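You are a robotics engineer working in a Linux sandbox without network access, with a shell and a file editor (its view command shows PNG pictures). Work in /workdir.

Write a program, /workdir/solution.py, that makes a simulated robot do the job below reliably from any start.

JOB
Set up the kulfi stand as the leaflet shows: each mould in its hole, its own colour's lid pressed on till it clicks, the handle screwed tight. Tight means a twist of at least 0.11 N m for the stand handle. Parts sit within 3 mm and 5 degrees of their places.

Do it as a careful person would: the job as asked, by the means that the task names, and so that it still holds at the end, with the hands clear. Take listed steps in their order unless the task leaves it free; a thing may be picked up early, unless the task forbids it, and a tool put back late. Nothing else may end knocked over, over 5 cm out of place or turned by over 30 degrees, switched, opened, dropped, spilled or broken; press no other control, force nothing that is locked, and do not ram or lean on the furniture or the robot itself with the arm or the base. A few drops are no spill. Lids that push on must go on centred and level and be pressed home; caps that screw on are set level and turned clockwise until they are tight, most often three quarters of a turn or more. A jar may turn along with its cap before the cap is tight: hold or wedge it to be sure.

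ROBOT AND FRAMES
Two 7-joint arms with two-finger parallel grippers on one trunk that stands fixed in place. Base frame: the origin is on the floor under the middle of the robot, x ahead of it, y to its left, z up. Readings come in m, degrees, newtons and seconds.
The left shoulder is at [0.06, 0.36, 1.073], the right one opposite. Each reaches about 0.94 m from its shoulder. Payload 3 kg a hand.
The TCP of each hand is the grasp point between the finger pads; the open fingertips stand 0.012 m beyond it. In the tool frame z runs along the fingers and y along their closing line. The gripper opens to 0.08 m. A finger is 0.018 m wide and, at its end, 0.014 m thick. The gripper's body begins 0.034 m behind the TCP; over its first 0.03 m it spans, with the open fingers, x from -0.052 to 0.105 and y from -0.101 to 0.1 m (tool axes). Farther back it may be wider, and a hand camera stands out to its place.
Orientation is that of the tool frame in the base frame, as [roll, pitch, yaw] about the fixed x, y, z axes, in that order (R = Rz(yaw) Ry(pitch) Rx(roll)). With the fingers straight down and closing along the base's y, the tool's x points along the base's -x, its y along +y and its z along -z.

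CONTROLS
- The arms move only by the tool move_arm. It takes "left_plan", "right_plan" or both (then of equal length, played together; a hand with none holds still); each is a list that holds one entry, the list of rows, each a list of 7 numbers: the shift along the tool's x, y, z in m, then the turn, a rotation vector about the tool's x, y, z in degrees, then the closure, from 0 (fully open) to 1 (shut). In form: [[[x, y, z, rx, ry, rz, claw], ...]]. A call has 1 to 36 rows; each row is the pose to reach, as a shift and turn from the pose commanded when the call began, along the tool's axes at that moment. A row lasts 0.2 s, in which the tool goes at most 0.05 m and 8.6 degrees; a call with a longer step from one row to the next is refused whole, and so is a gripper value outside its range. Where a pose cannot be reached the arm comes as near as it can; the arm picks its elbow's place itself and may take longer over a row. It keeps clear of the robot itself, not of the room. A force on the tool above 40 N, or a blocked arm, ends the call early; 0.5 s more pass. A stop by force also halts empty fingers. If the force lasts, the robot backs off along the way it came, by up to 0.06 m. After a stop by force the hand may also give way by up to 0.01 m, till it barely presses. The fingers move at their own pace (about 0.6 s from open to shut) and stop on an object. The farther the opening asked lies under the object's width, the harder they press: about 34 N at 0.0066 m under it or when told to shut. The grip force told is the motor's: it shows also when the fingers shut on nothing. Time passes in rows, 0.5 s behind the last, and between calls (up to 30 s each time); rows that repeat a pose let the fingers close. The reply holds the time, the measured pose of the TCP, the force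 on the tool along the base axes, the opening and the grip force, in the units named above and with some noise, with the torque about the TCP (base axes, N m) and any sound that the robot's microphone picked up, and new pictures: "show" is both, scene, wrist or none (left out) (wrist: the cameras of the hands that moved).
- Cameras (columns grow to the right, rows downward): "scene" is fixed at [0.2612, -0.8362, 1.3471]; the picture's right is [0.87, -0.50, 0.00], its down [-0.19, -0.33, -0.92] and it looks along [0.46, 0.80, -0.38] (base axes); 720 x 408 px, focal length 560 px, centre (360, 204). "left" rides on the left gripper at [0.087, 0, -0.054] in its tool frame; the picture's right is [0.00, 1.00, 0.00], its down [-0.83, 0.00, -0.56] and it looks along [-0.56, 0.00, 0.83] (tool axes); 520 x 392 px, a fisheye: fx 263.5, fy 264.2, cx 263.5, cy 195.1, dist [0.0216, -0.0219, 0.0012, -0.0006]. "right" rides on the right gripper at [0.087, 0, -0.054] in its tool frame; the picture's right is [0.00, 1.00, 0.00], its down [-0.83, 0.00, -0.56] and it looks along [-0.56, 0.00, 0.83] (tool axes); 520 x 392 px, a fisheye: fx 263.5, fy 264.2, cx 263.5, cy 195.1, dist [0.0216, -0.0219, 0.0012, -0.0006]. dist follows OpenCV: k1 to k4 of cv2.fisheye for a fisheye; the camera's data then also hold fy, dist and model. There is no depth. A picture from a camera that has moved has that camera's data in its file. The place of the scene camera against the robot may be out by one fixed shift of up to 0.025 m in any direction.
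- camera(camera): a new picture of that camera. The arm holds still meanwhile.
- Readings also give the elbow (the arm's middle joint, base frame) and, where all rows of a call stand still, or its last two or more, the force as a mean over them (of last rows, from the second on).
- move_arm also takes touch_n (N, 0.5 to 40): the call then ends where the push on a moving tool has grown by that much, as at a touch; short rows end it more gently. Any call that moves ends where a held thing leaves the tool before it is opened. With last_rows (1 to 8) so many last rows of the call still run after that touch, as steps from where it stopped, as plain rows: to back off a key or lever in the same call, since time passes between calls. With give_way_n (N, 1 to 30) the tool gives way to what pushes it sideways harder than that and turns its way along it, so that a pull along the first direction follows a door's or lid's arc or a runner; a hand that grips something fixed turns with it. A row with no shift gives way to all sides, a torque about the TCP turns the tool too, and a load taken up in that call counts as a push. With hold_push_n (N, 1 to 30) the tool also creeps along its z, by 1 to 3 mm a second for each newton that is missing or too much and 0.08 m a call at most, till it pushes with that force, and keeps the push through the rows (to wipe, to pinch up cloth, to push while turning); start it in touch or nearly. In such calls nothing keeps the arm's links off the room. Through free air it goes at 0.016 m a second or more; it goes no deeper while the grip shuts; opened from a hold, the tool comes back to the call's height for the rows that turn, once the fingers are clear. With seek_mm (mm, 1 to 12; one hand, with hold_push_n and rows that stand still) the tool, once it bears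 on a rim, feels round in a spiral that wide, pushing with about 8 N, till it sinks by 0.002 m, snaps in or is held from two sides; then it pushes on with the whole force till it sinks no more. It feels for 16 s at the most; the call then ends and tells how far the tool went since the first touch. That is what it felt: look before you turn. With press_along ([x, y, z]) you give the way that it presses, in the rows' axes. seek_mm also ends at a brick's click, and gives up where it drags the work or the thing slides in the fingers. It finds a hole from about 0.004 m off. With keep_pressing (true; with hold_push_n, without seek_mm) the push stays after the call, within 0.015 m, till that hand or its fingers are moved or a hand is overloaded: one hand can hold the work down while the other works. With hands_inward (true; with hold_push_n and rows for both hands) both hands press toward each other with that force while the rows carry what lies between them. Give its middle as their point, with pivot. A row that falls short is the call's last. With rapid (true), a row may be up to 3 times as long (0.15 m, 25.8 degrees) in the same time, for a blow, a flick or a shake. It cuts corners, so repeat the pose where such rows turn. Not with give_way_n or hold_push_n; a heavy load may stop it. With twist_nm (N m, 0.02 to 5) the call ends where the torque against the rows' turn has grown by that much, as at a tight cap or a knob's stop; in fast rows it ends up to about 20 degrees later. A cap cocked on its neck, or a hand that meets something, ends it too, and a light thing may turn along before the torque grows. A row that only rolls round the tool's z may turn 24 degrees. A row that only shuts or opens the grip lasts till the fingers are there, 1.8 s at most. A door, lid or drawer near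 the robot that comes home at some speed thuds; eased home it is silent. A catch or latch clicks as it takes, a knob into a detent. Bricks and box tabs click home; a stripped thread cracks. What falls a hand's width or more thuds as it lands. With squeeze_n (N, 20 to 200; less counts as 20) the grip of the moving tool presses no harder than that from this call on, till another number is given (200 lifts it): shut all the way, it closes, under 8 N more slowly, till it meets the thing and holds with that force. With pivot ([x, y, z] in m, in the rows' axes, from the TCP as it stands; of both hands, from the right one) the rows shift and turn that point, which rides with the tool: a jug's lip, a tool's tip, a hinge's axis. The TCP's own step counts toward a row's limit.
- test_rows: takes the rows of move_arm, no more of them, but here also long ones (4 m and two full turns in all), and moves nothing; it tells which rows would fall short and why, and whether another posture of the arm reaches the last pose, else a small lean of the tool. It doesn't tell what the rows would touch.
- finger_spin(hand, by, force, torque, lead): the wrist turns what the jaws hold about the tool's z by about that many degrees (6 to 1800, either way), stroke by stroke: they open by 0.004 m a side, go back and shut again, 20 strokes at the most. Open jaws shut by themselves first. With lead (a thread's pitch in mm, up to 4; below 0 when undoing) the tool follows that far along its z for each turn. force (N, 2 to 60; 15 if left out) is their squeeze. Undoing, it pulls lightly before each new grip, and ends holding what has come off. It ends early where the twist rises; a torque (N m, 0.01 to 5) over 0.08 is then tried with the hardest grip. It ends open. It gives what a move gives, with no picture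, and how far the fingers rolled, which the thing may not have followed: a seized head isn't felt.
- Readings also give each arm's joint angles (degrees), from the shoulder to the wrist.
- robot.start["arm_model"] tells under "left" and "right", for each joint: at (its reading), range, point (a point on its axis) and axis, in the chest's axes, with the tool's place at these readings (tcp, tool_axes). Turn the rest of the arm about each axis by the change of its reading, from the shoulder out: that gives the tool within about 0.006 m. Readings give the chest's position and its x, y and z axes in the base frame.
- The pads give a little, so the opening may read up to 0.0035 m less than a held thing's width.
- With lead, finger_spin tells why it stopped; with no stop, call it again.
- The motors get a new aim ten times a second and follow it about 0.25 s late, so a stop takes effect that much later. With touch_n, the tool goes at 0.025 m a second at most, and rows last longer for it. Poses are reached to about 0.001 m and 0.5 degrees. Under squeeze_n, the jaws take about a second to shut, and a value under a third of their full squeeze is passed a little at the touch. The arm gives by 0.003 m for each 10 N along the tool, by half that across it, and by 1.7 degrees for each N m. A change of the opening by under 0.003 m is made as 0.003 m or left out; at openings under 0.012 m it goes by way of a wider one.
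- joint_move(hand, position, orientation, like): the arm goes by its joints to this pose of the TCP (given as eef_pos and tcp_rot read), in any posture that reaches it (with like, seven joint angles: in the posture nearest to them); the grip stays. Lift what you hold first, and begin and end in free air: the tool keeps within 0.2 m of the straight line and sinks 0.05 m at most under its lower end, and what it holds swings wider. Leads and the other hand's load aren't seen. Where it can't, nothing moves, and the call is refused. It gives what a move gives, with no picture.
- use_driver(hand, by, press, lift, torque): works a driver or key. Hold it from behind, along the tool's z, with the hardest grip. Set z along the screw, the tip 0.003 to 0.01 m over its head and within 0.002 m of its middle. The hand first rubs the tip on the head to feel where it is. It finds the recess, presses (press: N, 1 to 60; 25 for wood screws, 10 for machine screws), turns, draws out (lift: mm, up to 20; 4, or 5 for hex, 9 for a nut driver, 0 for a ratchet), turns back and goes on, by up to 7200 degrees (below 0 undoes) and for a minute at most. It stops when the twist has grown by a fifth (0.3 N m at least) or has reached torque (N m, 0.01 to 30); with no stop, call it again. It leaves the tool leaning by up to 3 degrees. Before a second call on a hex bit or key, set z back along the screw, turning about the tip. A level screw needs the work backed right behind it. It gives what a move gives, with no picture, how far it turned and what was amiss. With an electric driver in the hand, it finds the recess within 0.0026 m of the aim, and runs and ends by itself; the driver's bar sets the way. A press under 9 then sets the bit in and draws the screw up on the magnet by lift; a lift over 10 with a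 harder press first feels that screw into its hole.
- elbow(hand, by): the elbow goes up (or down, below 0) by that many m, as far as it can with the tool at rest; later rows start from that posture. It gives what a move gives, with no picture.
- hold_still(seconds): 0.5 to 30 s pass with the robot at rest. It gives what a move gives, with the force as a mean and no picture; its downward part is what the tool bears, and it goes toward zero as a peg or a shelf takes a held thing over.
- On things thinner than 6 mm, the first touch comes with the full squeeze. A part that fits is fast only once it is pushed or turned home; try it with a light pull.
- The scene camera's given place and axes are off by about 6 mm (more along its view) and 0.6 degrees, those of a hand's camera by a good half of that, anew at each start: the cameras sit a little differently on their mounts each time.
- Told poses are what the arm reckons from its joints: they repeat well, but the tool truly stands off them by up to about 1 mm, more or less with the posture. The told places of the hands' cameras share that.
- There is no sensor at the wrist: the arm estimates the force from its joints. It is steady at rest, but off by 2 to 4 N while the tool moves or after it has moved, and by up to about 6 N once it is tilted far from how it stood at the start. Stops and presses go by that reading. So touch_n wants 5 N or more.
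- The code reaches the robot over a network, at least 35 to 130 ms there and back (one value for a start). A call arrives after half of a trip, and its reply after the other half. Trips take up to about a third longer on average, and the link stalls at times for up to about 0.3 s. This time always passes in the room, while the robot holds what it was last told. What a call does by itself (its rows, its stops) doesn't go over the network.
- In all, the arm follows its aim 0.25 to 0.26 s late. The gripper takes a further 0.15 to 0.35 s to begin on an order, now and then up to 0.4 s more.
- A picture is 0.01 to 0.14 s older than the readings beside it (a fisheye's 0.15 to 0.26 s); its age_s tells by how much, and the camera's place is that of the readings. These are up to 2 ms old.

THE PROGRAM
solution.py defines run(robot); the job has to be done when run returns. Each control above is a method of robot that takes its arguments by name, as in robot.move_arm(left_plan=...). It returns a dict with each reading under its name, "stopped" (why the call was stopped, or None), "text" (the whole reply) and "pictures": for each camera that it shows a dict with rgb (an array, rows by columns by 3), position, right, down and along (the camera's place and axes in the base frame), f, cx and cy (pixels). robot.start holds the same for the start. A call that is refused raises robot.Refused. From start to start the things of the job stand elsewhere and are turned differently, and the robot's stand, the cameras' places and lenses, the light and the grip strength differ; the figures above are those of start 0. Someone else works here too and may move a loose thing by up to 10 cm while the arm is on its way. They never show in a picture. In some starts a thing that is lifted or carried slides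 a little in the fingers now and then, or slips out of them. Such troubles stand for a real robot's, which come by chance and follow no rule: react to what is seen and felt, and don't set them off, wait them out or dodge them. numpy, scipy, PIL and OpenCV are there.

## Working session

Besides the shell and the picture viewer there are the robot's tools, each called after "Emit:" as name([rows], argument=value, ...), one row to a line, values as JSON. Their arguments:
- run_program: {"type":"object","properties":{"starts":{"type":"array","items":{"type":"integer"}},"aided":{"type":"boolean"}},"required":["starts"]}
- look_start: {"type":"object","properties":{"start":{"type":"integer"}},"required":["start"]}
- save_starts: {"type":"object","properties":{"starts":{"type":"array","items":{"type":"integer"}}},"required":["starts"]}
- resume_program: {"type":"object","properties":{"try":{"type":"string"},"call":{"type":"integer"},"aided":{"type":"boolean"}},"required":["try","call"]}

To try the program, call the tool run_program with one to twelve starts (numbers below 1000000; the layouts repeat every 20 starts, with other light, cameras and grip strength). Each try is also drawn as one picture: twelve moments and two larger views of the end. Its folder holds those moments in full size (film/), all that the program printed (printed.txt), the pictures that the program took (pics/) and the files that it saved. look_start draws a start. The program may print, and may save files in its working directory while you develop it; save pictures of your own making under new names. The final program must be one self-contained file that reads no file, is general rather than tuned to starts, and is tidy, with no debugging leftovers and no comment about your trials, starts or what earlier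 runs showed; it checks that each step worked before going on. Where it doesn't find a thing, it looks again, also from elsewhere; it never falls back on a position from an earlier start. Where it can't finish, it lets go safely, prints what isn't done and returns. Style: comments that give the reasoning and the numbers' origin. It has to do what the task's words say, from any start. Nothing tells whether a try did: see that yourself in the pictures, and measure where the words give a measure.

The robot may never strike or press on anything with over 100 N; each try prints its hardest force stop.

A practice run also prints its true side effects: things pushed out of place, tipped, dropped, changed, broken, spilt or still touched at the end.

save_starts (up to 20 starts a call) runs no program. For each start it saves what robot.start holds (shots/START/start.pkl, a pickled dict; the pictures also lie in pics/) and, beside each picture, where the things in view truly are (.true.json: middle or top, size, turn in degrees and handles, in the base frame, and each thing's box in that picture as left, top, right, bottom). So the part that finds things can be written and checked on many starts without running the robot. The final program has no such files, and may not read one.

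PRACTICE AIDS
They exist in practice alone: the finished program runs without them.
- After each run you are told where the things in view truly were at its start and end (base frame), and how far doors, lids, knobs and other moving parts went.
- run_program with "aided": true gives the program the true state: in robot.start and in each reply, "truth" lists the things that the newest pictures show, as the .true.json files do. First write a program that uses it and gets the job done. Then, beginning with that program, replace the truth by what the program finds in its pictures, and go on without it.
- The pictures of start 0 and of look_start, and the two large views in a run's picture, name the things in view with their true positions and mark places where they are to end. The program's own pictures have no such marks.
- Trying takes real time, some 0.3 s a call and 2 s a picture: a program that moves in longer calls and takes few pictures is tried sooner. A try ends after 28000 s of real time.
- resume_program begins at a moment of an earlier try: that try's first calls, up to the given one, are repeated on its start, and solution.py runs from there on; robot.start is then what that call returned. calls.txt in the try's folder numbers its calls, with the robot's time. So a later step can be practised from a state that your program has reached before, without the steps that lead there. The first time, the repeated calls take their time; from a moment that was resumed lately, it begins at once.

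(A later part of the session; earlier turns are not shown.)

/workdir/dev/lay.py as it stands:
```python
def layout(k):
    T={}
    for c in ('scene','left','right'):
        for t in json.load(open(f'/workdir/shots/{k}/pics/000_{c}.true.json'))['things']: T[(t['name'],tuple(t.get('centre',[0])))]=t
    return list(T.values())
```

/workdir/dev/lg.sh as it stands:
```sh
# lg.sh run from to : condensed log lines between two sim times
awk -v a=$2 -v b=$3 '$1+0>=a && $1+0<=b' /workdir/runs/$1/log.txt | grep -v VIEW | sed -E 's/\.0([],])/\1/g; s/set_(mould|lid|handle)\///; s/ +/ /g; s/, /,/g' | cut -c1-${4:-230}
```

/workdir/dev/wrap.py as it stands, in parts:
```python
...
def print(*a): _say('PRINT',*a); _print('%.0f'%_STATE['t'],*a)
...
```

```bash
cd /workdir; cat dev/wrap.py dev/inject.py dev/vt.py /tmp/ed.py; sh dev/lg.sh 013_start200 45 110
```

```text
# ======================= development logging (not part of the final program)
import sys as _sys, pickle as _pickle, traceback as _tb, functools as _ft
_LOG=[]; _TXT=[]; _STATE={'t':0,'truth':None,'calls':0}
def _r(v,k=1e3,n=1): return np.round(np.asarray(v)*k,n).tolist()
def _say(*a): _TXT.append('%6.1f #%d '%(_STATE['t'],_STATE['calls'])+' '.join(map(str,a)))
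def _who():
    f=_sys._getframe(2); n=[]
    while f:
        if type(f.f_locals.get('self')).__name__=='Job' and f.f_code.co_name not in('work','attempt','w','<lambda>','fill','fetch'): n.append(f.f_code.co_name)
        f=f.f_back
    return '/'.join(n[::-1])
_NAMES={'mould':'%s kulfi mould','lid':'%s mould lid'}
def _true(kind,colour,at):
    T=[t for t in _STATE['truth'] or [] if t['name']==(_NAMES[kind]%colour if kind in _NAMES else {'handle':'stand handle','stand':'kulfi stand'}[kind])]
    return min(T,key=lambda t:np.linalg.norm(np.array(t['centre'])-at)) if T else None
def _err(kind,colour,pose):
    c=pose.backed({'mould':.044,'lid':.0085,'handle':.0375,'stand':.035}[kind]).at; t=_true(kind,colour,c)
    return '' if t is None else 'err %s tilt %.1f/%s'%(_r(c-t['centre']),angle_between(pose.axis,Z),t.get('tilt'))
class _Robot:
    def __init__(s,r): s._r=r; s.start=r.start; s.Refused=r.Refused
    def __getattr__(s,name):
        def call(**kw):
            rep=getattr(s._r,name)(**kw); _STATE['calls']+=1; _STATE['t']=rep.get('time',_STATE['t']); _STATE['truth']=rep.get('truth')
            h='left' if 'left_plan' in kw or kw.get('hand')=='left' else 'right'
            extra=[l for l in rep['text'].split('\n') if l.strip() and not l.startswith(('left_','right_','chest','time','pictures'))]
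            extra=[l for l in extra if "joints allow" not in l]; o={k:v for k,v in kw.items() if k not in('left_plan','right_plan','show','press_along')}
            if h+'_eef_pos' in rep: _say('   ',h[0],_who(),len(kw.get(h+'_plan',[[]])[0]),o or '',_r(rep[h+'_eef_pos']),rep[h+'_tcp_rot'],'w',rep[h+'_grip_width'],'F',rep[h+'_ft_force'],'T',rep[h+'_ft_torque'][2],'q',_r(rep[h+'_joint angles'],1,0),*[e[:150] for e in extra])
            return rep
        return call
def _patch(cls,name,after):
    f=getattr(cls,name)
    def w(self,*a,**k):
        r=f(self,*a,**k); after(self,r,None,*a,**k); return r
    setattr(cls,name,w)
def _view(self,v,pre):
    pic={k:(cv2.imencode('.png',x)[1] if k=='rgb' else x) for k,x in v.picture.items()}; J=_STATE['job']; P=lambda p:None if p is None else (p.at,p.axes)
    _LOG.append(dict(who=_who(),call=_STATE['calls'],hand=self.name,pic=pic,tool=P(v.tool),width=self.width,mount=P(self.mount_error),truth=_STATE['truth'],stand=P(J.stand),seated=dict(J.seated),
        held={a.name:(a.held.kind,a.held.colour,P(a.held.pose),P(a.pose)) for a in J.arms if a.held},loose=[(p.kind,p.colour,P(p.pose)) for p in J.loose]))
    _say('VIEW',len(_LOG)-1,self.name,_who())
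_patch(Arm,'view',_view)
def _follow(self,r,pre,goals,**k):
    _TXT[-1]+=' miss %s'%_r(self.pose.at-goals[-1].at)
_patch(Arm,'follow',_follow)
_fit=fit
def fit(*a,**k):
    r=_fit(*a,**k); _STATE['fit']=r; return r
_patch(Job,'track_stand',lambda s,r,p,*a:_say('STAND q %.2f moved %.1f'%(_STATE['fit'][0],r*1e3),_err('stand','',s.stand),'yaw %.1f'%bearing(s.stand.axes[:,0])))
_fit_held=fit_held
def fit_held(*a):
    r=_fit_held(*a); _STATE['held']=r; return r
_th=Job.track_held
def _held(views,h):
    pre=h.held.pose; _th(views,h); q,loc=_STATE['held']
    _say('HELD',h.held.kind,'q %.2f'%q,'change',_r(loc.at-pre.at),_r(np.cross(pre.axis,loc.axis),57.3),'| fit',_err(h.held.kind,h.held.colour,h.pose@loc),'| prior',_err(h.held.kind,h.held.colour,h.pose@pre),'' if h.held.pose is not pre else 'kept')
Job.track_held=staticmethod(_held)
_patch(Job,'note_seated',lambda s,r,p,v,kind,hole:_say('SEATED',hole,kind,r,'q %.2f'%_STATE['fit'][0],_r(_STATE['fit'][1].at-s.home(kind,hole).at)))
_patch(Job,'plan_pick',lambda s,r,p,arm,part,*a:_say('PICK',arm.name,part.kind,part.colour,'merit %.1f'%(r[0]*1e3),_r(Rotation.from_matrix(r[1].tool.axes@hand_axes(0,0).T).as_euler('ZYX',degrees=True),1,0),_r(part.pose.at),_r(part.pose.axis,1,2),_err(part.kind,part.colour,part.pose)))
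_patch(Job,'plan_place',lambda s,r,p,arm,part,hole:part.colour and _say('PLACE',arm.name,part.kind,hole,'merit %.1f'%(r[0]*1e3),_r(Rotation.from_matrix(r[1].tool.axes@hand_axes(0,0).T).as_euler('ZYX',degrees=True),1,0),'tilt %.0f'%angle_between(r[1].part.axis,Z)))
_patch(Job,'calibrate_camera',lambda s,r,p,arm:_say('CAL',arm.name,_r(arm.mount_error.at),_r(Rotation.from_matrix(arm.mount_error.axes).as_rotvec(),57.3,2),_err('stand','',s.stand)))
_patch(Job,'survey',lambda s,r,p:_say('LOOSE',[(q.kind[0]+q.colour[0],_r(q.pose.at,1e3,0)) for q in s.loose]))
_init=Job.__init__
def _i(s,r): _init(s,r); _STATE['job']=s
Job.__init__=_i
_print=print
def print(*a): _say('PRINT',*a); _print('%.0f'%_STATE['t'],*a)
_run=run
def run(robot):
    _STATE['truth']=robot.start.get('truth')
    try: _run(_Robot(robot))
    except Exception: _print(_tb.format_exc()[-700:]); _say(_tb.format_exc())
    finally:
        open('log.txt','w').write('\n'.join(_TXT)+'\n'); _pickle.dump(_LOG,open('views.pkl','wb'))

# ======================= development: deliberate drops, to practise the recovery
import zlib as _zlib
_pick=Job.pick; _INJ={}
def _drop(arm):
    c=float(1-(arm.width+0.012)/FULL_OPENING); r=arm.robot
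    r.move_arm(**{arm.name+'_plan':[[[0,0,0,0,0,0,c]]*2]},show='none'); r.move_arm(**{arm.name+'_plan':[[[0,0,0,0,0,0,1.0]]*2]},show='none')
def _pk(self,arm,part,hole):
    _pick(self,arm,part,hole)
    if not _INJ:
        g=np.random.default_rng(_zlib.crc32(repr(arm.robot.start['left_eef_pos']).encode()))
        _INJ['plan']={('mould',int(g.integers(6))):g.choice(HEIGHTS),('lid',int(g.integers(6))):g.choice(HEIGHTS),('handle',None):g.choice(HEIGHTS)}
    h=_INJ['plan'].pop((part.kind,hole),None)
    if h is not None:
        print('INJECT',part,hole,h)
        arm.move(arm.reachable(arm.aim.shifted((h-0.03)*Z+max(0,h-0.03)*unit((self.stand.at-arm.aim.at)*(1,1,0))*0.7))); _drop(arm)
Job.pick=_pk
HEIGHTS=[0.012,0.03,0.03,0.06]
import sys,pickle,glob,json,time
for _f in ('a_geom','b_vision'): exec(open(f'/workdir/src/{_f}.py').read())
exec(open('/workdir/dev/lay.py').read())
np.set_printoptions(suppress=True,precision=2,linewidth=200)
def L(f):
    r=pickle.load(open(f,'rb')); return list(r['pictures'].values())[0], r
def stand_true(T):
    t=[t for t in T if t['name']=='kulfi stand'][0]
    return Pose(np.r_[t['centre'][:2],PLATE_TOP],turn(Z,30+wrapped(t['yaw']+90,60)))
def draw(view,sets,sc=3,crop=True):
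    im=cv2.resize(view.picture['rgb'][:,:,::-1],None,fx=sc,fy=sc,interpolation=cv2.INTER_CUBIC); allp=[]
    for pts,col in sets:
        uv=(view.pixels(pts)+0.5)*sc-0.5; allp.append(uv)
        for u,v in uv: cv2.circle(im,(int(round(u*16)),int(round(v*16))),16,col,-1,cv2.LINE_AA,4)
    if crop and allp:
        a=np.vstack(allp); lo=np.maximum(a.min(0)-20*sc,0).astype(int); hi=(a.max(0)+20*sc).astype(int); im=im[lo[1]:hi[1],lo[0]:hi[0]]
    return im[::-1,::-1]
def sheet(ims,f,cols,W=400,H=400):
    out=[]
    for im in ims:
        s=min(W/im.shape[1],H/im.shape[0]); im=cv2.resize(im,None,fx=s,fy=s,interpolation=cv2.INTER_AREA); c=np.zeros((H,W,3),np.uint8); c[:im.shape[0],:im.shape[1]]=im[:H,:W]; out.append(c)
    while len(out)%cols: out.append(out[0]*0)
    cv2.imwrite(f,np.vstack([np.hstack(out[k:k+cols]) for k in range(0,len(out),cols)]))
exec(open('/workdir/src/c_arm.py').read())
exec(open("/workdir/src/d_job.py").read())
def PP(p): return None if p is None else Pose(np.array(p[0]),np.array(p[1]))
def views(run):
    out=[]
    for d in pickle.load(open(f'/workdir/runs/{run}/views.pkl','rb')):
        pic=dict(d['pic']); pic['rgb']=cv2.imdecode(pic['rgb'],cv2.IMREAD_COLOR)
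        a=Arm.__new__(Arm); a.name=d['hand']; a.pose=PP(d['tool']); a.width=d['width']; a.mount_error=PP(d['mount']); a.reply={'pictures':{a.name:pic}}
        v=a.view(); v.d=d; v.stand=PP(d['stand']); v.seated=d['seated']; v.who=d['who']; v.truth=d['truth']
        v.held={k:(x[0],x[1],PP(x[2]),PP(x[3])) for k,x in d['held'].items()}; out.append(v)
    return out
def recal(V,say=False):
    for hand in('left','right'):
        vs=[v for v in V if 'calibrate_camera' in v.who and v.d['hand']==hand][-3:]
        q,e,s=calibrate(vs,vs[0].stand)
        if say: print(hand,'%.2f'%q,e.at*1e3,Rotation.from_matrix(e.axes).as_rotvec(degrees=True),(s.at-stand_true(vs[1].truth).at)*1e3)
        off=s.at-stand_true(vs[1].truth).at; off[2]=0
        for v in V:
            if v.d['hand']==hand: v.camera=v.told@e; v.calibrated=True; v.off=off
    return V
RUNS=['010_start16']+['011_start%d'%k for k in(20,27,32,41,48,65,74,99)]
def sub(f,a,b,n=1):
    s=open(f).read(); assert s.count(a)>=1,(f,a)
    if n: assert s.count(a)==n,(f,a,s.count(a))
    open(f,'w').write(s.replace(a,b))
def between(f,a,b,new):
    s=open(f).read(); i=s.index(a); j=s.index(b,i) if b else len(s); open(f,'w').write(s[:i]+new+s[j:])
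A,B,C,D=('/workdir/src/'+x+'.py' for x in('a_geom','b_vision','c_arm','d_job'))
W='/workdir/dev/wrap.py'
 47.5 #19 r hand_over 19 [704.1,-4.8,1068.4] [-179.6,45.1,-89.7] w 0.0339 F [1.1,1.2,-1.2] T -0.18 q [-4,30,31,91,36,49,-89] miss [-0,-0.3,0.2]
 51.7 #20 l hand_over 18 [703.3,44,1127.3] [179.4,50.5,89.7] w 0.0641 F [1.9,0.6,-2] T -0.18 q [11,22,7,91,53,62,-97] miss [-0.5,-0.2,-0.1]
 52.9 #21 r hand_over 3 [704,-4.6,1068.2] [-179.7,45.1,-89.9] w 0.0339 F [-0.5,3,-2.5] T -0.12 q [-4,30,31,91,36,49,-89] miss [-0.1,0.1,-0.1]
 52.9 #21 HELD mould q 0.95 change [-3,2,0.2] [0.9,-0.6,-5.6] | fit err [0.3,-0.7,0.2] tilt 35.8/36 | prior err [-2,-3.4,-1.6] tilt 35.9/36 
 54.5 #22 l hand_over 1 [699.5,35,1113.2] [172.6,50.3,87.6] w 0.0641 F [0.5,1.2,-0.9] T -0.06 q [12,19,8,97,56,53,-101] miss [0.2,0.4,0.2]
 56.3 #23 l hand_over 6 {'touch_n': 10} [702.2,20.1,1092.2] [172.7,50.3,87.6] w 0.0641 F [2.2,1.1,-0.6] T -0.21 q [13,22,9,96,57,51,-102] miss [0.4,-0.1,-0.5]
 59.2 #24 l hand_over 2 {'squeeze_n': 24} [702.1,19.9,1092.1] [172.8,50.3,87.7] w 0.0394 F [2.3,1,-0.6] T -0.16 q [13,22,9,96,57,50,-102]
 60.9 #25 r hand_over 2 [704.1,-4.7,1068.2] [-179.6,45.1,-89.9] w 0.0597 F [0.2,1.5,0.5] T -0.1 q [-4,30,31,92,36,49,-89]
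 64.7 #26 r hand_over 16 [673.5,-312.6,1111.4] [-179.9,5,179.9] w 0.0597 F [1.7,3.1,-0.5] T 0.12 q [-7,8,12,104,-2,63,6] miss [-0.6,-0.1,-0.6]
 64.7 #26 PLACE left mould 0 merit 11.4 [-25,-15,0] tilt 0
 67.8 #27 l seat_mould/line_up 12 [796.3,27.8,1060.1] [-179.9,15,155] w 0.0403 F [-0.7,0.2,-1.2] T -0.08 q [36,45,-20,60,16,62,-7] miss [0.4,0.2,-0.2]
 67.8 #27 HELD mould q 0.89 change [-6.3,0.4,6] [-0.4,21,0.1] | fit err [3,0.9,-1.3] tilt 21.5/18 | prior err [10.4,-3.3,-0.2] tilt 0.1/18 
 67.8 #27 STAND q 0.91 moved 1.9 err [0.2,1.2,-0] tilt 0.0/0 yaw 30.3
 67.8 #27 PLACE left mould 0 merit 11.1 [-55,-37,-1] tilt 0
 70.2 #28 l seat_mould/line_up 7 [790.6,36.7,1061.9] [-179.5,36.5,125.2] w 0.0403 F [0.3,-0.2,0] T -0.11 q [23,33,-2,83,35,38,-56] miss [-0.1,0.2,0.6]
 70.2 #28 HELD mould q 0.80 change [-0.7,-0.8,-0] [-0.1,0.1,0.1] | fit err [2.7,-2.2,0] tilt 0.2/3 | prior err [3,-1.3,-0.4] tilt 0.1/3 
 70.2 #28 STAND q 0.87 moved 0.7 err [0.1,0.5,-0] tilt 0.0/0 yaw 30.3
 71.4 #29 l seat_mould 1 [790.4,36.7,1041] [-179.5,36.6,125.2] w 0.0403 F [-0.9,0.9,-0.3] T 0.0 q [23,34,-1,84,36,36,-58] miss [-0.5,0,0.1]
 75.7 #30 l seat_mould 15 {'touch_n': 10} [790.8,36.2,968.3] [-179.4,36.5,125.2] w 0.0354 F [0.8,-0.2,0.1] T -0.04 q [22,40,0,85,41,30,-64] miss [-0.1,-0.5,-0.6]
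 77.4 #31 l seat_mould 8 {'touch_n': 6} [791,36.3,965.7] [-179.4,36.5,125.2] w 0.0354 F [1.4,0.3,0.2] T -0.12 q [22,40,0,85,41,30,-64] stopped in row 5 (left hand): the force on the tool changed by as much as was asked; the comman
 77.4 #31 PRINT Setback: the pink mould does not go into its hole.
 78.6 #32 l recover/withdraw 3 [791.1,36.2,1059.1] [-179.4,36.4,125.2] w 0.0354 F [0.7,0.9,-0.5] T -0.09 q [23,33,-2,83,35,38,-56] miss [0.1,-0.1,-0.9]
 81.2 #33 l recover/withdraw/park 9 [673.7,308.6,1110.8] [-179.9,4.7,180] w 0.0354 F [0.2,-0.2,-0.6] T 0.01 q [28,8,-24,104,4,64,2] miss [-0.4,0.1,-1.2]
 81.2 #33 PLACE left mould 0 merit 10.6 [-55,-37,-1] tilt 0
 84.0 #34 l seat_mould/line_up 11 [791.4,37.2,1061.9] [-179.5,36.7,125.2] w 0.0354 F [0.8,1.3,-0.7] T 0.0 q [23,33,-2,83,35,38,-56] miss [0.5,0.5,1]
 84.0 #34 HELD mould q 0.80 change [1.4,0.2,3.1] [0.7,-1.7,-0.5] | fit err [2.3,-1.7,-0.3] tilt 2.0/5 | prior err [1.6,0.2,3] tilt 0.2/5 
 84.0 #34 STAND q 0.87 moved 1.2 err [0.9,1.4,-0] tilt 0.0/0 yaw 30.5
 85.3 #35 l seat_mould 1 [790.2,38.9,1045.8] [179.6,35.1,124.7] w 0.0354 F [-0.2,-0.7,-0.2] T -0.07 q [24,34,-2,83,34,37,-56] miss [0,0.7,1.3]
 88.9 #36 l seat_mould 15 {'touch_n': 10} [790.6,38.1,972.4] [179.7,35,124.7] w 0.0354 F [0,0.1,0] T 0.08 q [24,39,-1,85,38,31,-62] miss [0.4,-0.1,-0.1]
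 91.0 #37 l seat_mould 8 {'touch_n': 6} [790.5,37.6,964.7] [179.7,35,124.7] w 0.0354 F [0.9,0.9,0.1] T 0.0 q [23,40,-1,85,39,30,-62] stopped in row 8 (left hand): the force on the tool changed by as much as was asked; the commande
 92.4 #38 l release 2 [790.5,37.6,964.7] [179.7,35,124.7] w 0.0505 F [0.8,1.1,-0.1] T 0.01 q [23,40,-1,85,39,30,-62]
 94.0 #39 l release 5 [790.4,38,1040] [179.7,34.7,124.7] w 0.0505 F [0.4,0.5,-1.7] T -0.14 q [24,34,-3,83,34,37,-56] miss [-0.1,0.4,0.3]
 94.0 #39 STAND q 0.85 moved 2.3 err [0.7,0.6,-0] tilt 0.0/0 yaw 31.6
 94.0 #39 SEATED 0 mould True q 0.97 [-0.4,0.3,-0.1]
 94.0 #39 PICK left mould orange merit 12.0 [-0,-10,0] [826.8,230.3,888.5] [0.99,-0,0.16] err [0.4,0.3,-0.4] tilt 81.0/81
 97.8 #40 l _pk/pick/close_in 15 [781.9,230.1,957.6] [179.8,10,180] w 0.08 F [-0.5,0.7,-0.8] T 0.1 q [31,37,-26,89,17,48,1] miss [-0.3,-0.2,0.2]
 97.8 #40 PICK left mould orange merit 12.0 [0,-10,-0] [825.9,230.8,888.6] [0.99,0,0.16] err [-0.6,0.8,-0.2] tilt 81.1/81
 99.1 #41 l _pk/pick 1 [784.1,230.8,937.5] [-179.9,10.1,-179.9] w 0.056 F [-0.9,0.5,-0.7] T 0.02 q [30,39,-25,89,18,46,0] miss [-0.6,0,-0.3]
 101.9 #42 l _pk/pick 10 {'touch_n': 10} [793.2,231.1,889.2] [-179.9,10.1,-179.9] w 0.056 F [-0.7,0.1,0.6] T 0.12 q [28,44,-23,87,20,43,-0] miss [-0.2,0.3,0.7]
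 104.1 #43 l _pk/pick 2 {'squeeze_n': 24} [793,230.8,889.2] [-179.9,10.1,-179.9] w 0.0336 F [-0.9,0.3,0.1] T 0.09 q [28,44,-23,87,20,43,-0]
 105.1 #44 l _pk/pick 2 [787.6,230.7,917.9] [-180,10.1,-179.9] w 0.0336 F [-0.1,1.1,-1.4] T -0.08 q [31,41,-25,88,20,45,-0] miss [-0.5,-0.3,-0.5]
 105.1 #44 PRINT INJECT orange mould 5 0.03
 105.9 #45 l _pk 1 [787.7,230.9,917.7] [-179.9,10.1,-179.9] w 0.0336 F [-0.2,1.1,-0.8] T -0.08 q [31,41,-25,88,20,45,-0] miss [-0.1,0.1,-0.5]
 107.3 #46 l _pk 2 [787.7,230.9,917.7] [-179.9,10.1,-179.9] w 0.0458 F [-0.2,0.9,-0.8] T -0.09 q [31,41,-25,88,20,45,-0]
```

```bash
cd /workdir; sh dev/lg.sh 013_start218 228 285; cat runs/013_start218/printed.txt
```

```text
 228.7 #100 r hand_over 18 [580.1,-127.5,1068.9] [179.9,55.3,-90.2] w 0.0343 F [0.2,0.6,0.6] T -0.01 q [32,2,-21,125,67,63,-118] miss [0.8,0,1.2]
 232.7 #101 l hand_over 17 [579.4,-78.1,1127.6] [-179.8,45.8,90] w 0.0643 F [1.9,1.2,1.8] T 0.03 q [-5,13,42,107,43,43,-83] miss [-0.9,-0.4,-1]
 233.8 #102 r hand_over 3 [580,-127.6,1068.6] [179.7,55.3,-90.4] w 0.0343 F [0.2,1.3,0] T 0.05 q [32,2,-21,125,67,63,-118] miss [0.3,-0.1,0.3]
 233.8 #102 HELD mould q 0.92 change [0.4,-0.7,-0.5] [0,-1.2,0.5] | fit err [0.2,1.6,0.8] tilt 34.7/36 | prior err [-0,1.5,1.3] tilt 35.9/36 
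 235.2 #103 l hand_over 1 [581,-90.3,1111.4] [-179.1,44.7,90] w 0.0643 F [0.9,1.6,0.7] T -0.01 q [-3,16,41,106,40,41,-81] miss [-0.1,0.3,-0.9]
 236.7 #104 l hand_over 5 {'touch_n': 10} [580.4,-104.5,1091.6] [-179.1,44.8,90.1] w 0.0643 F [1.6,0.8,3.2] T 0.05 q [-1,19,41,106,39,38,-81] miss [-0.4,0.3,-0.2]
 239.3 #105 l hand_over 2 {'squeeze_n': 24} [580.2,-104.8,1092] [-179.1,44.7,90] w 0.0347 F [2.7,0.9,1.7] T -0.12 q [-1,19,41,106,39,38,-81]
 240.5 #106 r hand_over 2 [580.3,-127.5,1068.5] [179.6,55.3,-90.5] w 0.0602 F [-0.8,1.6,0.7] T -0.06 q [32,2,-21,125,67,63,-118]
 244.3 #107 r hand_over 16 [550.1,-435,1112.7] [-179.8,4.9,179.9] w 0.0602 F [0.5,0.9,-1] T -0.25 q [4,-14,-12,128,-3,60,-6] miss [0.8,-0.4,0.7]
 244.3 #107 PLACE left mould 2 merit 12.0 [-50,-10,0] tilt 0
 247.0 #108 l seat_mould/line_up 10 [568.2,-94.3,1061.4] [179.5,10,130.1] w 0.0354 F [1,1.9,0] T 0.06 q [25,19,19,98,-7,54,-4] miss [0.6,0.1,0.2]
 247.0 #108 HELD mould q 0.75 change [-2.1,0.4,0.7] [-0.9,1.1,0.2] | fit err [0.2,-0.3,0.9] tilt 1.7/2 | prior err [-1.6,0,1.2] tilt 0.5/2 
 247.0 #108 STAND q 0.83 moved 0.6 err [-0.1,-0.2,-0] tilt 0.0/0 yaw 29.7
 248.1 #109 l seat_mould 1 [565,-92.5,1041.6] [-179.3,10.9,130.3] w 0.0354 F [1.4,1.8,1.1] T 0.06 q [24,20,19,101,-5,50,-5] miss [-0.4,-0,0.1]
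 251.7 #110 l seat_mould 15 {'touch_n': 10} [565.5,-92.6,970.2] [-179,11,129.9] w 0.035 F [0.5,0.5,0.2] T 0.08 q [25,24,18,105,-7,41,-4] miss [0.1,-0.1,0.7]
 252.9 #111 l seat_mould 8 {'touch_n': 6} [565.8,-92.6,966.7] [-179,10.9,130] w 0.035 F [-0.7,0.7,1.2] T 0.05 q [25,25,18,105,-7,41,-4] stopped in row 3 (left hand): the force on the tool changed by as much as was asked; the comma
 252.9 #111 PRINT Setback: the orange mould does not go into its hole.
 254.2 #112 l recover/withdraw 3 [564.7,-91.8,1060.4] [-179,11,130] w 0.035 F [0.4,1.3,-1.3] T 0.0 q [24,18,20,100,-5,52,-6] miss [-1.1,0.8,0.4]
 256.4 #113 l recover/withdraw/park 8 [548,186.4,1111.2] [-179.8,5.1,-179.7] w 0.035 F [0.9,-0.2,-0.7] T 0.04 q [11,-9,8,124,-0,60,20] miss [-0.9,0.6,-0.8]
 256.4 #113 PLACE left mould 2 merit 12.0 [-45,-11,-1] tilt 0
 259.1 #114 l seat_mould/line_up 10 [565,-93.2,1060.8] [-179,10.9,135.2] w 0.035 F [-0.2,1.3,-0.8] T 0.03 q [24,18,20,100,-6,52,0] miss [-0.3,-0.6,-0.7]
 259.1 #114 HELD mould q 0.81 change [0.8,-0,6] [0.8,-0.1,-0.2] | fit err [1.5,-1.2,-1.7] tilt 0.9/2 | prior err [1.7,-0.4,4.3] tilt 0.2/2 
 259.1 #114 STAND q 0.85 moved 0.5 err [-0.4,-0.8,-0] tilt 0.0/0 yaw 29.7
 260.2 #115 l seat_mould 1 [564.4,-91.6,1047.3] [-180,11,135] w 0.035 F [0.1,0.9,1.3] T -0.03 q [24,19,20,101,-7,50,1] miss [-0.3,0.4,-0.2]
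 263.7 #116 l seat_mould 15 {'touch_n': 10} [564.4,-92.2,975.7] [-180,11,135] w 0.035 F [0.1,0.7,0.1] T 0.11 q [25,24,18,105,-10,42,3] miss [-0.3,-0.2,0.2]
 265.6 #117 l seat_mould 8 {'touch_n': 6} [565,-92.9,966.4] [-180,10.9,135] w 0.035 F [0.3,1.1,1.6] T 0.09 q [25,25,18,105,-10,41,3] stopped in row 7 (left hand): the force on the tool changed by as much as was asked; the commande
 267.0 #118 l release 2 [565,-92.9,966.4] [-180,11,135] w 0.05 F [-0.1,1.6,1.6] T 0.09 q [25,25,18,105,-10,41,3]
 268.5 #119 l release 5 [564.3,-92.2,1041.4] [-180,11,135] w 0.05 F [-0.1,0.9,-0.2] T 0.08 q [24,19,20,101,-8,50,1] miss [-0.7,0.7,0]
 268.5 #119 STAND q 0.87 moved 0.5 err [-0.9,-0.9,-0] tilt 0.0/0 yaw 29.7
 268.5 #119 SEATED 2 mould True q 0.99 [-0.1,-0,0]
 271.7 #120 l park 9 [549.2,186.2,1111] [-179.7,5,179.8] w 0.05 F [0.6,0.9,0.2] T -0.01 q [11,-9,8,124,-0,60,19] miss [1.1,0.1,-1]
 271.7 #120 PICK right mould green merit 12.0 [0,-10,-0] [726.9,-370.4,888.5] [0.99,0,0.16] err [1.4,-0.6,-0.4] tilt 81.0/80
 274.1 #121 r _pk/pick/close_in 9 [682.1,-371.2,956.5] [-179.7,10,-179.8] w 0.0799 F [0.1,0.6,1.7] T 0.02 q [7,16,-8,118,4,36,-4] miss [-0.2,-0.6,-0.9]
 274.1 #121 PICK right mould green merit 12.0 [-1,-10,0] [725.9,-370.9,888.5] [0.99,-0.01,0.16] err [0.5,-0.3,-0.3] tilt 81.0/80
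 275.5 #122 r _pk/pick 1 [685.2,-370.4,937.5] [179.9,10,179] w 0.0561 F [-1,0.7,1.8] T -0.2 q [7,18,-8,118,5,34,-3] miss [0.4,-0,-0.2]
 278.0 #123 r _pk/pick 10 {'touch_n': 10} [693.7,-370.6,889] [179.9,10,179] w 0.0561 F [0.9,1,2.5] T 0.02 q [6,25,-7,117,6,29,-4] miss [0.2,-0.1,0.5]
 280.0 #124 r _pk/pick 2 {'squeeze_n': 24} [693.8,-370.7,889] [179.9,10,179.5] w 0.0343 F [0.8,0.3,1.9] T 0.01 q [6,25,-7,117,6,29,-5]
 280.9 #125 r _pk/pick 2 [688.6,-370.3,917.9] [179.9,10,179.5] w 0.0343 F [1.5,2.3,1.2] T -0.11 q [6,21,-7,118,5,32,-4] miss [0.2,0.2,-0.4]
 280.9 #125 PRINT INJECT green mould 1 0.03
 281.7 #126 r _pk 1 [688.7,-370.1,918.3] [179.9,10.1,179.5] w 0.0343 F [1.6,2.2,2] T -0.11 q [6,21,-7,118,5,32,-4] miss [0.2,0.3,0.2]
 283.0 #127 r _pk 2 [688.7,-370.1,918.2] [179.9,10.1,179.5] w 0.0462 F [1.9,2.1,2.2] T -0.11 q [6,21,-7,118,5,32,-4]
253 Setback: the orange mould does not go into its hole.
281 INJECT green mould 1 0.03
290 Setback: the green mould slipped out of the right hand.
492 INJECT green lid 1 0.03
499 Setback: the green lid slipped out of the left hand.
548 INJECT white handle None 0.06
556 Setback: the white handle slipped out of the right hand.
601 Setback: the white handle is not clear from close by.
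642 Setback: the white handle is not clear from close by.
683 Setback: the white handle is not clear from close by.
724 Setback: the white handle is not clear from close by.
724 Not done: the handle is not on.
```

```bash
cd /workdir; cat runs/013_start213/printed.txt; sh dev/lg.sh 013_start213 535 680 260 | head -70; ls runs/013_start213 runs/013_start213/film
```

```text
135 INJECT green mould 4 0.06
144 Setback: the green mould slipped out of the left hand.
459 INJECT orange lid 2 0.06
468 Setback: the orange lid slipped out of the left hand.
545 INJECT white handle None 0.06
552 Setback: the white handle slipped out of the right hand.
593 Setback: no loose white handle was found.
630 Setback: no loose white handle was found.
646 Setback: the right arm was stopped: stopped in row 13 (right hand): the force on the tool passed its limit at 40 N (the readings are from after the stop); the commanded pose is now the measured one.
687 Setback: no loose white handle was found.
687 Not done: the handle is not on.
 535.8 #240 l park 8 [562.7,276.9,1111.3] [-179.7,5.1,179.7] w 0.0542 F [-1.5,-0.7,0.5] T 0.08 q [36,-12,-24,126,-7,60,14] miss [0.7,1,-0.7]
 535.8 #240 PICK right handle white merit 12.0 [0,-10,0] [627.8,-478.6,939.5] [0,-0,1] err [-0.2,-0.6,-0] tilt 0.0/0
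 538.1 #241 r _pk/pick/close_in 8 [615.6,-479.1,1000.7] [-179.9,10,179.9] w 0.08 F [0.8,0.2,1.7] T 0.13 q [-14,4,2,128,3,39,-14] miss [-0.1,-0.5,0.3]
 538.1 #241 PICK right handle white merit 12.0 [0,-10,0] [627.9,-478.3,939.5] [0,-0,1] err [-0.1,-0.3,-0] tilt 0.0/0
 539.5 #242 r _pk/pick 1 [618.8,-478.4,981.2] [-179.9,10,179.9] w 0.05 F [1.5,0,1.2] T 0.05 q [-14,6,2,128,3,36,-14] miss [-0.5,-0.1,0.5]
 542.2 #243 r _pk/pick 11 {'touch_n': 10} [628.3,-478.2,931.1] [-179.9,10,179.8] w 0.05 F [0.5,0.2,1.5] T 0.01 q [-14,13,2,128,3,30,-14] miss [0.4,0.1,-0.4]
 544.1 #244 r _pk/pick 2 {'squeeze_n': 200} [628.3,-478.2,931.2] [-179.9,10,-179.7] w 0.0308 F [0.6,0.3,1.4] T 0.03 q [-14,13,2,128,3,30,-15]
 545.2 #245 r _pk/pick 3 [628.1,-477.9,961.1] [-179.9,10,-179.7] w 0.0308 F [1.1,1.9,-0.4] T -0.08 q [-14,10,2,127,3,34,-15] miss [-0,0.4,-0.2]
 545.2 #245 PRINT INJECT white handle None 0.06
 546.0 #246 r _pk 1 [628.1,-457.3,991.2] [-179.9,10,-179.7] w 0.0308 F [0.8,0.1,-0.1] T 0.11 q [-13,6,3,126,2,38,-12] miss [-0.2,-0.2,0]
 547.1 #247 r _pk 2 [628.6,-457.4,991] [-179.9,10,-179.7] w 0.0428 F [-0.2,0.6,0.7] T 0.11 q [-13,6,3,126,2,38,-12]
 548.5 #248 r _pk 2 [628.6,-457.4,991] [-179.9,10,-179.8] w 0.0 F [-0.1,0.7,0.6] T 0.11 q [-13,6,3,126,2,38,-12]
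 548.5 #248 PLACE right handle None merit 12.0 [30,-10,0] tilt 0
 552.3 #249 r seat_handle/lower_on/line_up 16 [632.8,-34.3,1054.1] [179.9,9.9,-150.2] w 0.0 F [1.2,-0.2,0.9] T -0.01 q [11,16,21,104,-7,51,4]
 552.3 #249 PRINT Setback: the white handle slipped out of the right hand.
 553.2 #250 r recover/withdraw 2 [625.5,-38.9,1103.6] [179.9,10,-150.2] w 0.0 F [0.8,-0.6,-0.6] T 0.02 q [10,12,21,102,-5,57,3] miss [0.1,-0.3,0.2]
 555.4 #251 r recover/withdraw/park 8 [562.2,-344.8,1111.3] [179.9,5.2,-180] w 0.0 F [0.2,1.1,2.6] T 0.05 q [-5,-12,6,128,2,60,1] miss [0.2,-0.7,-0.7]
 558.0 #252 r look_at_place 10 [631.5,-33.2,1086.5] [-179.8,9.9,-150.3] w 0.0497 F [-0.1,0.2,0.8] T 0.18 q [11,14,20,102,-6,56,4] miss [-0.5,0.9,-0.5]
 558.0 #252 STAND q 0.94 moved 1.6 err [-0.2,0.1,-0] tilt 0.0/0 yaw 31.1
 558.0 #252 SEATED None handle False q 0.00 [-0,0,0]
 561.0 #253 r park 8 [563.9,-341.7,1111.5] [-180,4.8,-180] w 0.0497 F [0.9,0,0.8] T 0.03 q [-4,-12,6,127,1,60,1] miss [1.1,1.2,-0.5]
 562.1 #254 l survey 3 [564,277.1,1111.2] [-179.9,5,179.7] w 0.0542 F [-2.2,0,0.2] T 0.1 q [35,-12,-24,126,-6,60,14] miss [1.2,-0,-0.8]
 565.4 #255 r survey 3 [563.1,-343.8,1112.7] [-180,4.8,-180] w 0.0497 F [0.9,0.4,0.8] T 0.05 q [-4,-12,6,127,1,60,1] miss [0.3,-0.9,0.7]
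 565.4 #255 LOOSE []
 568.3 #256 l choose_part/loose_parts 3 [563.1,276.9,1112.2] [-179.9,5,-179.8] w 0.08 F [-1.8,-0.7,0.2] T 0.05 q [35,-12,-24,126,-7,60,15] miss [0.3,-0.2,0.2]
 569.8 #257 r choose_part/loose_parts 3 [562.1,-343.2,1111.8] [-180,4.8,-180] w 0.0797 F [0.9,0.2,0.9] T 0.03 q [-4,-12,6,127,1,60,1] miss [-0.7,-0.3,-0.2]
 572.0 #258 l choose_part/loose_parts 6 [612,146.8,1081.5] [180,4.8,179.8] w 0.08 F [-2.2,-0.2,0.2] T 0.04 q [39,5,-18,112,-0,59,21] miss [-0.8,-0.3,-0.5]
 573.7 #259 l choose_part/loose_parts/park 4 [562.5,276.7,1111.6] [-179.9,4.9,179.8] w 0.08 F [-0.6,0,-0.6] T 0.1 q [38,-12,-27,126,-7,60,15] miss [-0.3,-0.4,-0.4]
 575.5 #260 r choose_part/loose_parts 6 [612.8,-212.7,1081.9] [-180,5.5,180] w 0.0797 F [-0.3,0.9,-0.1] T 0.03 q [2,1,13,117,-2,57,16] miss [0,0.2,-0.1]
 577.2 #261 r choose_part/loose_parts/park 4 [562.6,-343.1,1111.6] [179.7,5,-179.9] w 0.0797 F [0.9,2.2,0.5] T 0.08 q [-4,-12,5,127,2,60,1] miss [-0.2,-0.2,-0.4]
 578.9 #262 l choose_part/loose_parts 6 [612.3,407.9,1112.6] [179.9,4.9,-179.7] w 0.08 F [-2.5,0.5,1] T 0.03 q [32,-4,-36,117,-2,61,-3] miss [-0.5,0.8,0.6]
 580.6 #263 l choose_part/loose_parts/park 4 [562.6,277.9,1112.2] [179.7,5.2,-179.9] w 0.08 F [-1.7,0.2,-0.2] T 0.06 q [36,-12,-25,126,-7,60,15] miss [-0.2,0.8,0.2]
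 582.4 #264 r choose_part/loose_parts 6 [613.5,-473.2,1112.6] [179.9,4.9,180] w 0.0797 F [-0.1,0.8,1] T 0.03 q [-10,-1,-2,115,1,62,-12] miss [0.7,-0.3,0.6]
 584.1 #265 r choose_part/loose_parts/park 4 [562.4,-343,1111.3] [-179.8,5.2,179.9] w 0.0797 F [1.8,-0.7,0.9] T 0.11 q [-7,-12,9,128,2,60,1] miss [-0.4,-0.1,-0.7]
 586.3 #266 l choose_part/loose_parts 8 [482.6,76.9,1112.4] [179.8,5.1,-180] w 0.08 F [-1.1,-0.9,0.8] T 0.02 q [47,-11,-11,125,-6,61,38] miss [-0.2,-0.2,0.4]
 588.4 #267 l choose_part/loose_parts/park 6 [562.6,277,1111.7] [-179.8,4.7,179.8] w 0.08 F [-1.6,-1.5,0.4] T 0.1 q [38,-12,-27,126,-7,61,14] miss [-0.2,-0.1,-0.3]
 590.5 #268 r choose_part/loose_parts 8 [482,-142.7,1112.2] [-180,5.1,180] w 0.0797 F [0.6,0.3,1.3] T 0.11 q [3,-18,23,132,6,61,23] miss [-0.8,0.2,0.2]
 593.4 #269 r choose_part/loose_parts/park 6 [563.3,-341.3,1112.4] [-180,5.1,180] w 0.0797 F [1.9,-0.1,0.8] T 0.08 q [-6,-12,8,127,2,60,1] miss [0.5,1.6,0.4]
 593.4 #269 PRINT Setback: no loose white handle was found.
 596.0 #270 r look_at_place 10 [632.6,-32.5,1086.7] [-179.9,9.9,-150.2] w 0.0497 F [0.9,-0.4,0.1] T 0.11 q [10,14,22,101,-7,56,4] miss [-0.2,0.4,-0.3]
 596.0 #270 STAND q 0.93 moved 0.3 err [-0.3,-0.2,-0] tilt 0.0/0 yaw 31.1
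 596.0 #270 SEATED None handle False q 0.01 [-0,0,-0.1]
 598.4 #271 r park 8 [562.8,-342.6,1112.4] [179.9,4.7,-179.8] w 0.0497 F [1.3,0.1,0.7] T 0.03 q [-5,-12,7,127,2,60,0] miss [0.1,0.6,0.4]
 599.5 #272 l survey 3 [562.7,277.5,1111.3] [-179.9,4.8,179.9] w 0.08 F [-0.4,0.4,-0.1] T 0.16 q [38,-12,-27,126,-7,60,15] miss [-0,0.7,-0.7]
 602.6 #273 r survey 3 [562.8,-344,1111.5] [-179.7,5,179.8] w 0.0497 F [-0.2,-0.3,0.7] T 0.07 q [-5,-12,7,127,1,60,1] miss [0.1,-0.8,-0.5]
 602.6 #273 LOOSE []
 605.2 #274 l choose_part/loose_parts 3 [563,277,1111.4] [179.8,5.2,179.9] w 0.08 F [-0.9,0.3,-0.3] T 0.14 q [38,-12,-27,126,-8,60,15] miss [0.3,0.2,-0.6]
 606.7 #275 r choose_part/loose_parts 3 [562.8,-343.9,1111.5] [-179.7,5,179.8] w 0.0797 F [-0.5,-0.1,0.6] T 0.05 q [-5,-12,7,127,1,60,1] miss [0.1,-0.7,-0.5]
 608.8 #276 l choose_part/loose_parts 6 [613,146.4,1082.3] [-179.9,5.3,-180] w 0.08 F [-1.1,0.2,0.6] T 0.08 q [42,5,-21,112,-0,58,21] miss [0.3,-0.4,0.3]
 610.5 #277 l choose_part/loose_parts/park 4 [562.4,276.9,1112.5] [-179.8,5,-179.8] w 0.08 F [0.1,0.5,1.1] T 0.03 q [36,-12,-25,126,-7,60,15] miss [-0.3,0.1,0.5]
 612.3 #278 r choose_part/loose_parts 6 [612.4,-212.8,1082.5] [179.7,4.9,-179.9] w 0.0797 F [0.5,0.4,1.4] T 0.08 q [1,1,14,117,-2,57,16] miss [-0.3,0.4,0.5]
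 614.0 #279 r choose_part/loose_parts/park 4 [563,-343.7,1111.7] [179.6,4.9,-179.9] w 0.0797 F [0.6,0.1,1.1] T 0.06 q [-5,-12,6,127,2,60,0] miss [0.3,-0.5,-0.3]
 615.8 #280 l choose_part/loose_parts 6 [612.9,406.9,1111.7] [180,4.9,-179.8] w 0.08 F [-1.1,0.8,0.5] T 0.02 q [29,-4,-33,117,-2,61,-3] miss [0.2,0.1,-0.3]
 617.7 #281 l choose_part/loose_parts/park 4 [562.3,277.1,1111.8] [179.9,5,-179.7] w 0.08 F [0,1.6,1] T -0.01 q [39,-12,-28,126,-8,60,16] miss [-0.4,0.3,-0.2]
 619.5 #282 r choose_part/loose_parts 6 [613,-474,1112.4] [-179.9,5.2,-179.8] w 0.0797 F [1.4,-0.2,1.1] T 0.08 q [-11,-2,-1,116,1,61,-12] miss [0.3,-0.8,0.4]
 621.2 #283 r choose_part/loose_parts/park 4 [562.6,-343.3,1112.1] [-180,5.1,-180] w 0.0797 F [0.9,0,0.7] T 0.01 q [-4,-12,6,127,1,60,1] miss [-0.1,-0.1,0.1]
 623.3 #284 l choose_part/loose_parts 8 [481.8,76.7,1112.5] [179.9,5,179.8] w 0.08 F [-1.9,0.7,0.9] T 0.08 q [46,-11,-11,126,-6,61,38] miss [-0.9,-0.1,0.5]
 625.4 #285 l choose_part/loose_parts/park 6 [562.7,277,1112.2] [-179.9,5,179.7] w 0.08 F [-0.8,1.2,0.1] T 0.01 q [38,-12,-27,126,-7,60,15] miss [-0,0.2,0.2]
 627.5 #286 r choose_part/loose_parts 8 [483.2,-142.4,1111.9] [179.9,5.1,-180] w 0.0797 F [1,-0.4,0.9] T 0.11 q [3,-18,23,132,6,61,23] miss [0.5,0.8,-0.1]
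 630.5 #287 r choose_part/loose_parts/park 6 [562.3,-341.5,1113.4] [179.9,5.1,-180] w 0.0797 F [1.3,-0.1,0.9] T 0.13 q [-6,-12,8,127,2,60,1] miss [-0.4,1.7,1.4]
 630.5 #287 PRINT Setback: no loose white handle was found.
 633.9 #288 r look_at_place 10 [633.3,-34.2,1085.9] [-179.9,9.9,-150.4] w 0.0497 F [0.1,1.3,0.1] T 0.02 q [10,14,22,101,-7,56,4] miss [0.6,-1,-1.1]
 633.9 #288 STAND q 0.94 moved 0.7 err [-0.3,0.5,-0] tilt 0.0/0 yaw 31.1
 633.9 #288 SEATED None handle False q 0.04 [-0.1,0.1,-0.2]
 636.9 #289 r park 8 [563.5,-342,1112] [-179.8,4.9,-179.9] w 0.0497 F [-0.5,0.4,2] T 0.02 q [-5,-12,7,127,1,60,1] miss [0.8,0.5,0]
 638.0 #290 l survey 3 [563.1,276.9,1111.8] [180,5,179.8] w 0.08 F [-1.2,0.5,1.2] T 0.05 q [38,-12,-27,126,-8,60,15] miss [0.4,-0.6,-0.2]
 641.2 #291 r survey 3 [562.8,-342.7,1111.8] [-179.8,4.9,-179.9] w 0.0497 F [1.3,0.5,1.9] T 0.05 q [-5,-12,7,127,1,60,1] miss [0.1,-0.2,-0.2]
 641.2 #291 LOOSE [('hw',[836,-609,880])]
 641.2 #291 PICK right handle white merit -50.2 [-4,-10,7] [836,-609.1,880] [0.99,-0.06,0.09] err [-3.3,0,2.7] tilt 85.0/85
 646.2 #292 r _pk/pick/close_in 14 [782.7,-617.1,980.8] [173.1,10,176.1] w 0.0796 F [0.2,0.6,4.4] T 0.04 q [-22,41,1,74,11,58,-23] stops so far: 1,the hardest at 40 N stopped in row 13 (right hand): the force on the tool passed its limit at 40 N (the readings 
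runs/013_start213:
calls.txt
film
film.png
log.txt
pics
printed.txt
solution.py
views.pkl

runs/013_start213/film:
00_0s.png
01_36s.png
02_58s.png
03_93s.png
04_119s.png
05_170s.png
06_214s.png
07_301s.png
08_373s.png
09_515s.png
10_603s.png
11_687s.png
```

```bash
cd /workdir; sh dev/lg.sh 013_start213 640 660 460; python3 -c "
from PIL import Image
for f in ['runs/013_start213/film/11_687s.png','runs/013_start213/film.png']: print(Image.open(f).size)"
```

```text
 641.2 #291 r survey 3 [562.8,-342.7,1111.8] [-179.8,4.9,-179.9] w 0.0497 F [1.3,0.5,1.9] T 0.05 q [-5,-12,7,127,1,60,1] miss [0.1,-0.2,-0.2]
 641.2 #291 LOOSE [('hw',[836,-609,880])]
 641.2 #291 PICK right handle white merit -50.2 [-4,-10,7] [836,-609.1,880] [0.99,-0.06,0.09] err [-3.3,0,2.7] tilt 85.0/85
 646.2 #292 r _pk/pick/close_in 14 [782.7,-617.1,980.8] [173.1,10,176.1] w 0.0796 F [0.2,0.6,4.4] T 0.04 q [-22,41,1,74,11,58,-23] stops so far: 1,the hardest at 40 N stopped in row 13 (right hand): the force on the tool passed its limit at 40 N (the readings are from after the stop); the commanded pose is now the m miss [0.2,-1.8,30]
 646.2 #292 PRINT Setback: the right arm was stopped: stopped in row 13 (right hand): the force on the tool passed its limit at 40 N (the readings are from after the stop); the commanded pose is now the measured one.
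 647.1 #293 r recover/withdraw 2 [773.9,-622.7,1028.6] [172.9,10,176.1] w 0.0797 F [1,0.7,0.6] T 0.06 q [-23,38,0,72,11,63,-23] stops so far: 1,the hardest at 40 N miss [0.2,-0.2,-1.1]
 649.8 #294 r recover/withdraw/park 10 [561.6,-343.1,1113.2] [-179.8,5,-179.8] w 0.0797 F [1.5,-0.2,1.8] T 0.06 q [-7,-12,9,127,2,60,0] stops so far: 1,the hardest at 40 N miss [-1.1,-0.6,1.2]
 652.4 #295 r look_at_place 10 [632.9,-32.7,1088.4] [179.7,10.1,-150.1] w 0.0497 F [1.4,0.1,1.1] T 0.1 q [9,14,23,101,-6,56,4] stops so far: 1,the hardest at 40 N miss [0.2,-0.2,1.4]
 652.4 #295 STAND q 0.94 moved 0.2 err [-0.4,0.4,-0] tilt 0.0/0 yaw 31.1
 652.4 #295 SEATED None handle False q 0.01 [-0,-0,-0.1]
 655.5 #296 r park 8 [562.7,-342.2,1112.4] [180,5,179.8] w 0.0497 F [0.1,-0.2,0.9] T 0.01 q [-6,-12,8,127,2,60,1] stops so far: 1,the hardest at 40 N miss [0.1,0.4,0.4]
 656.6 #297 l survey 3 [563.2,277.6,1111.7] [180,5,179.8] w 0.08 F [-0.8,0.4,0.1] T 0.06 q [38,-12,-27,126,-7,60,15] stops so far: 1,the hardest at 40 N miss [0.6,0.2,-0.3]
 659.8 #298 r survey 3 [561.9,-342.6,1112.3] [180,5,179.8] w 0.0497 F [0.8,-0.3,0.5] T 0.0 q [-6,-12,8,127,2,60,1] stops so far: 1,the hardest at 40 N miss [-0.7,0,0.3]
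 659.8 #298 LOOSE []
(640, 400)
(1280, 1000)
```

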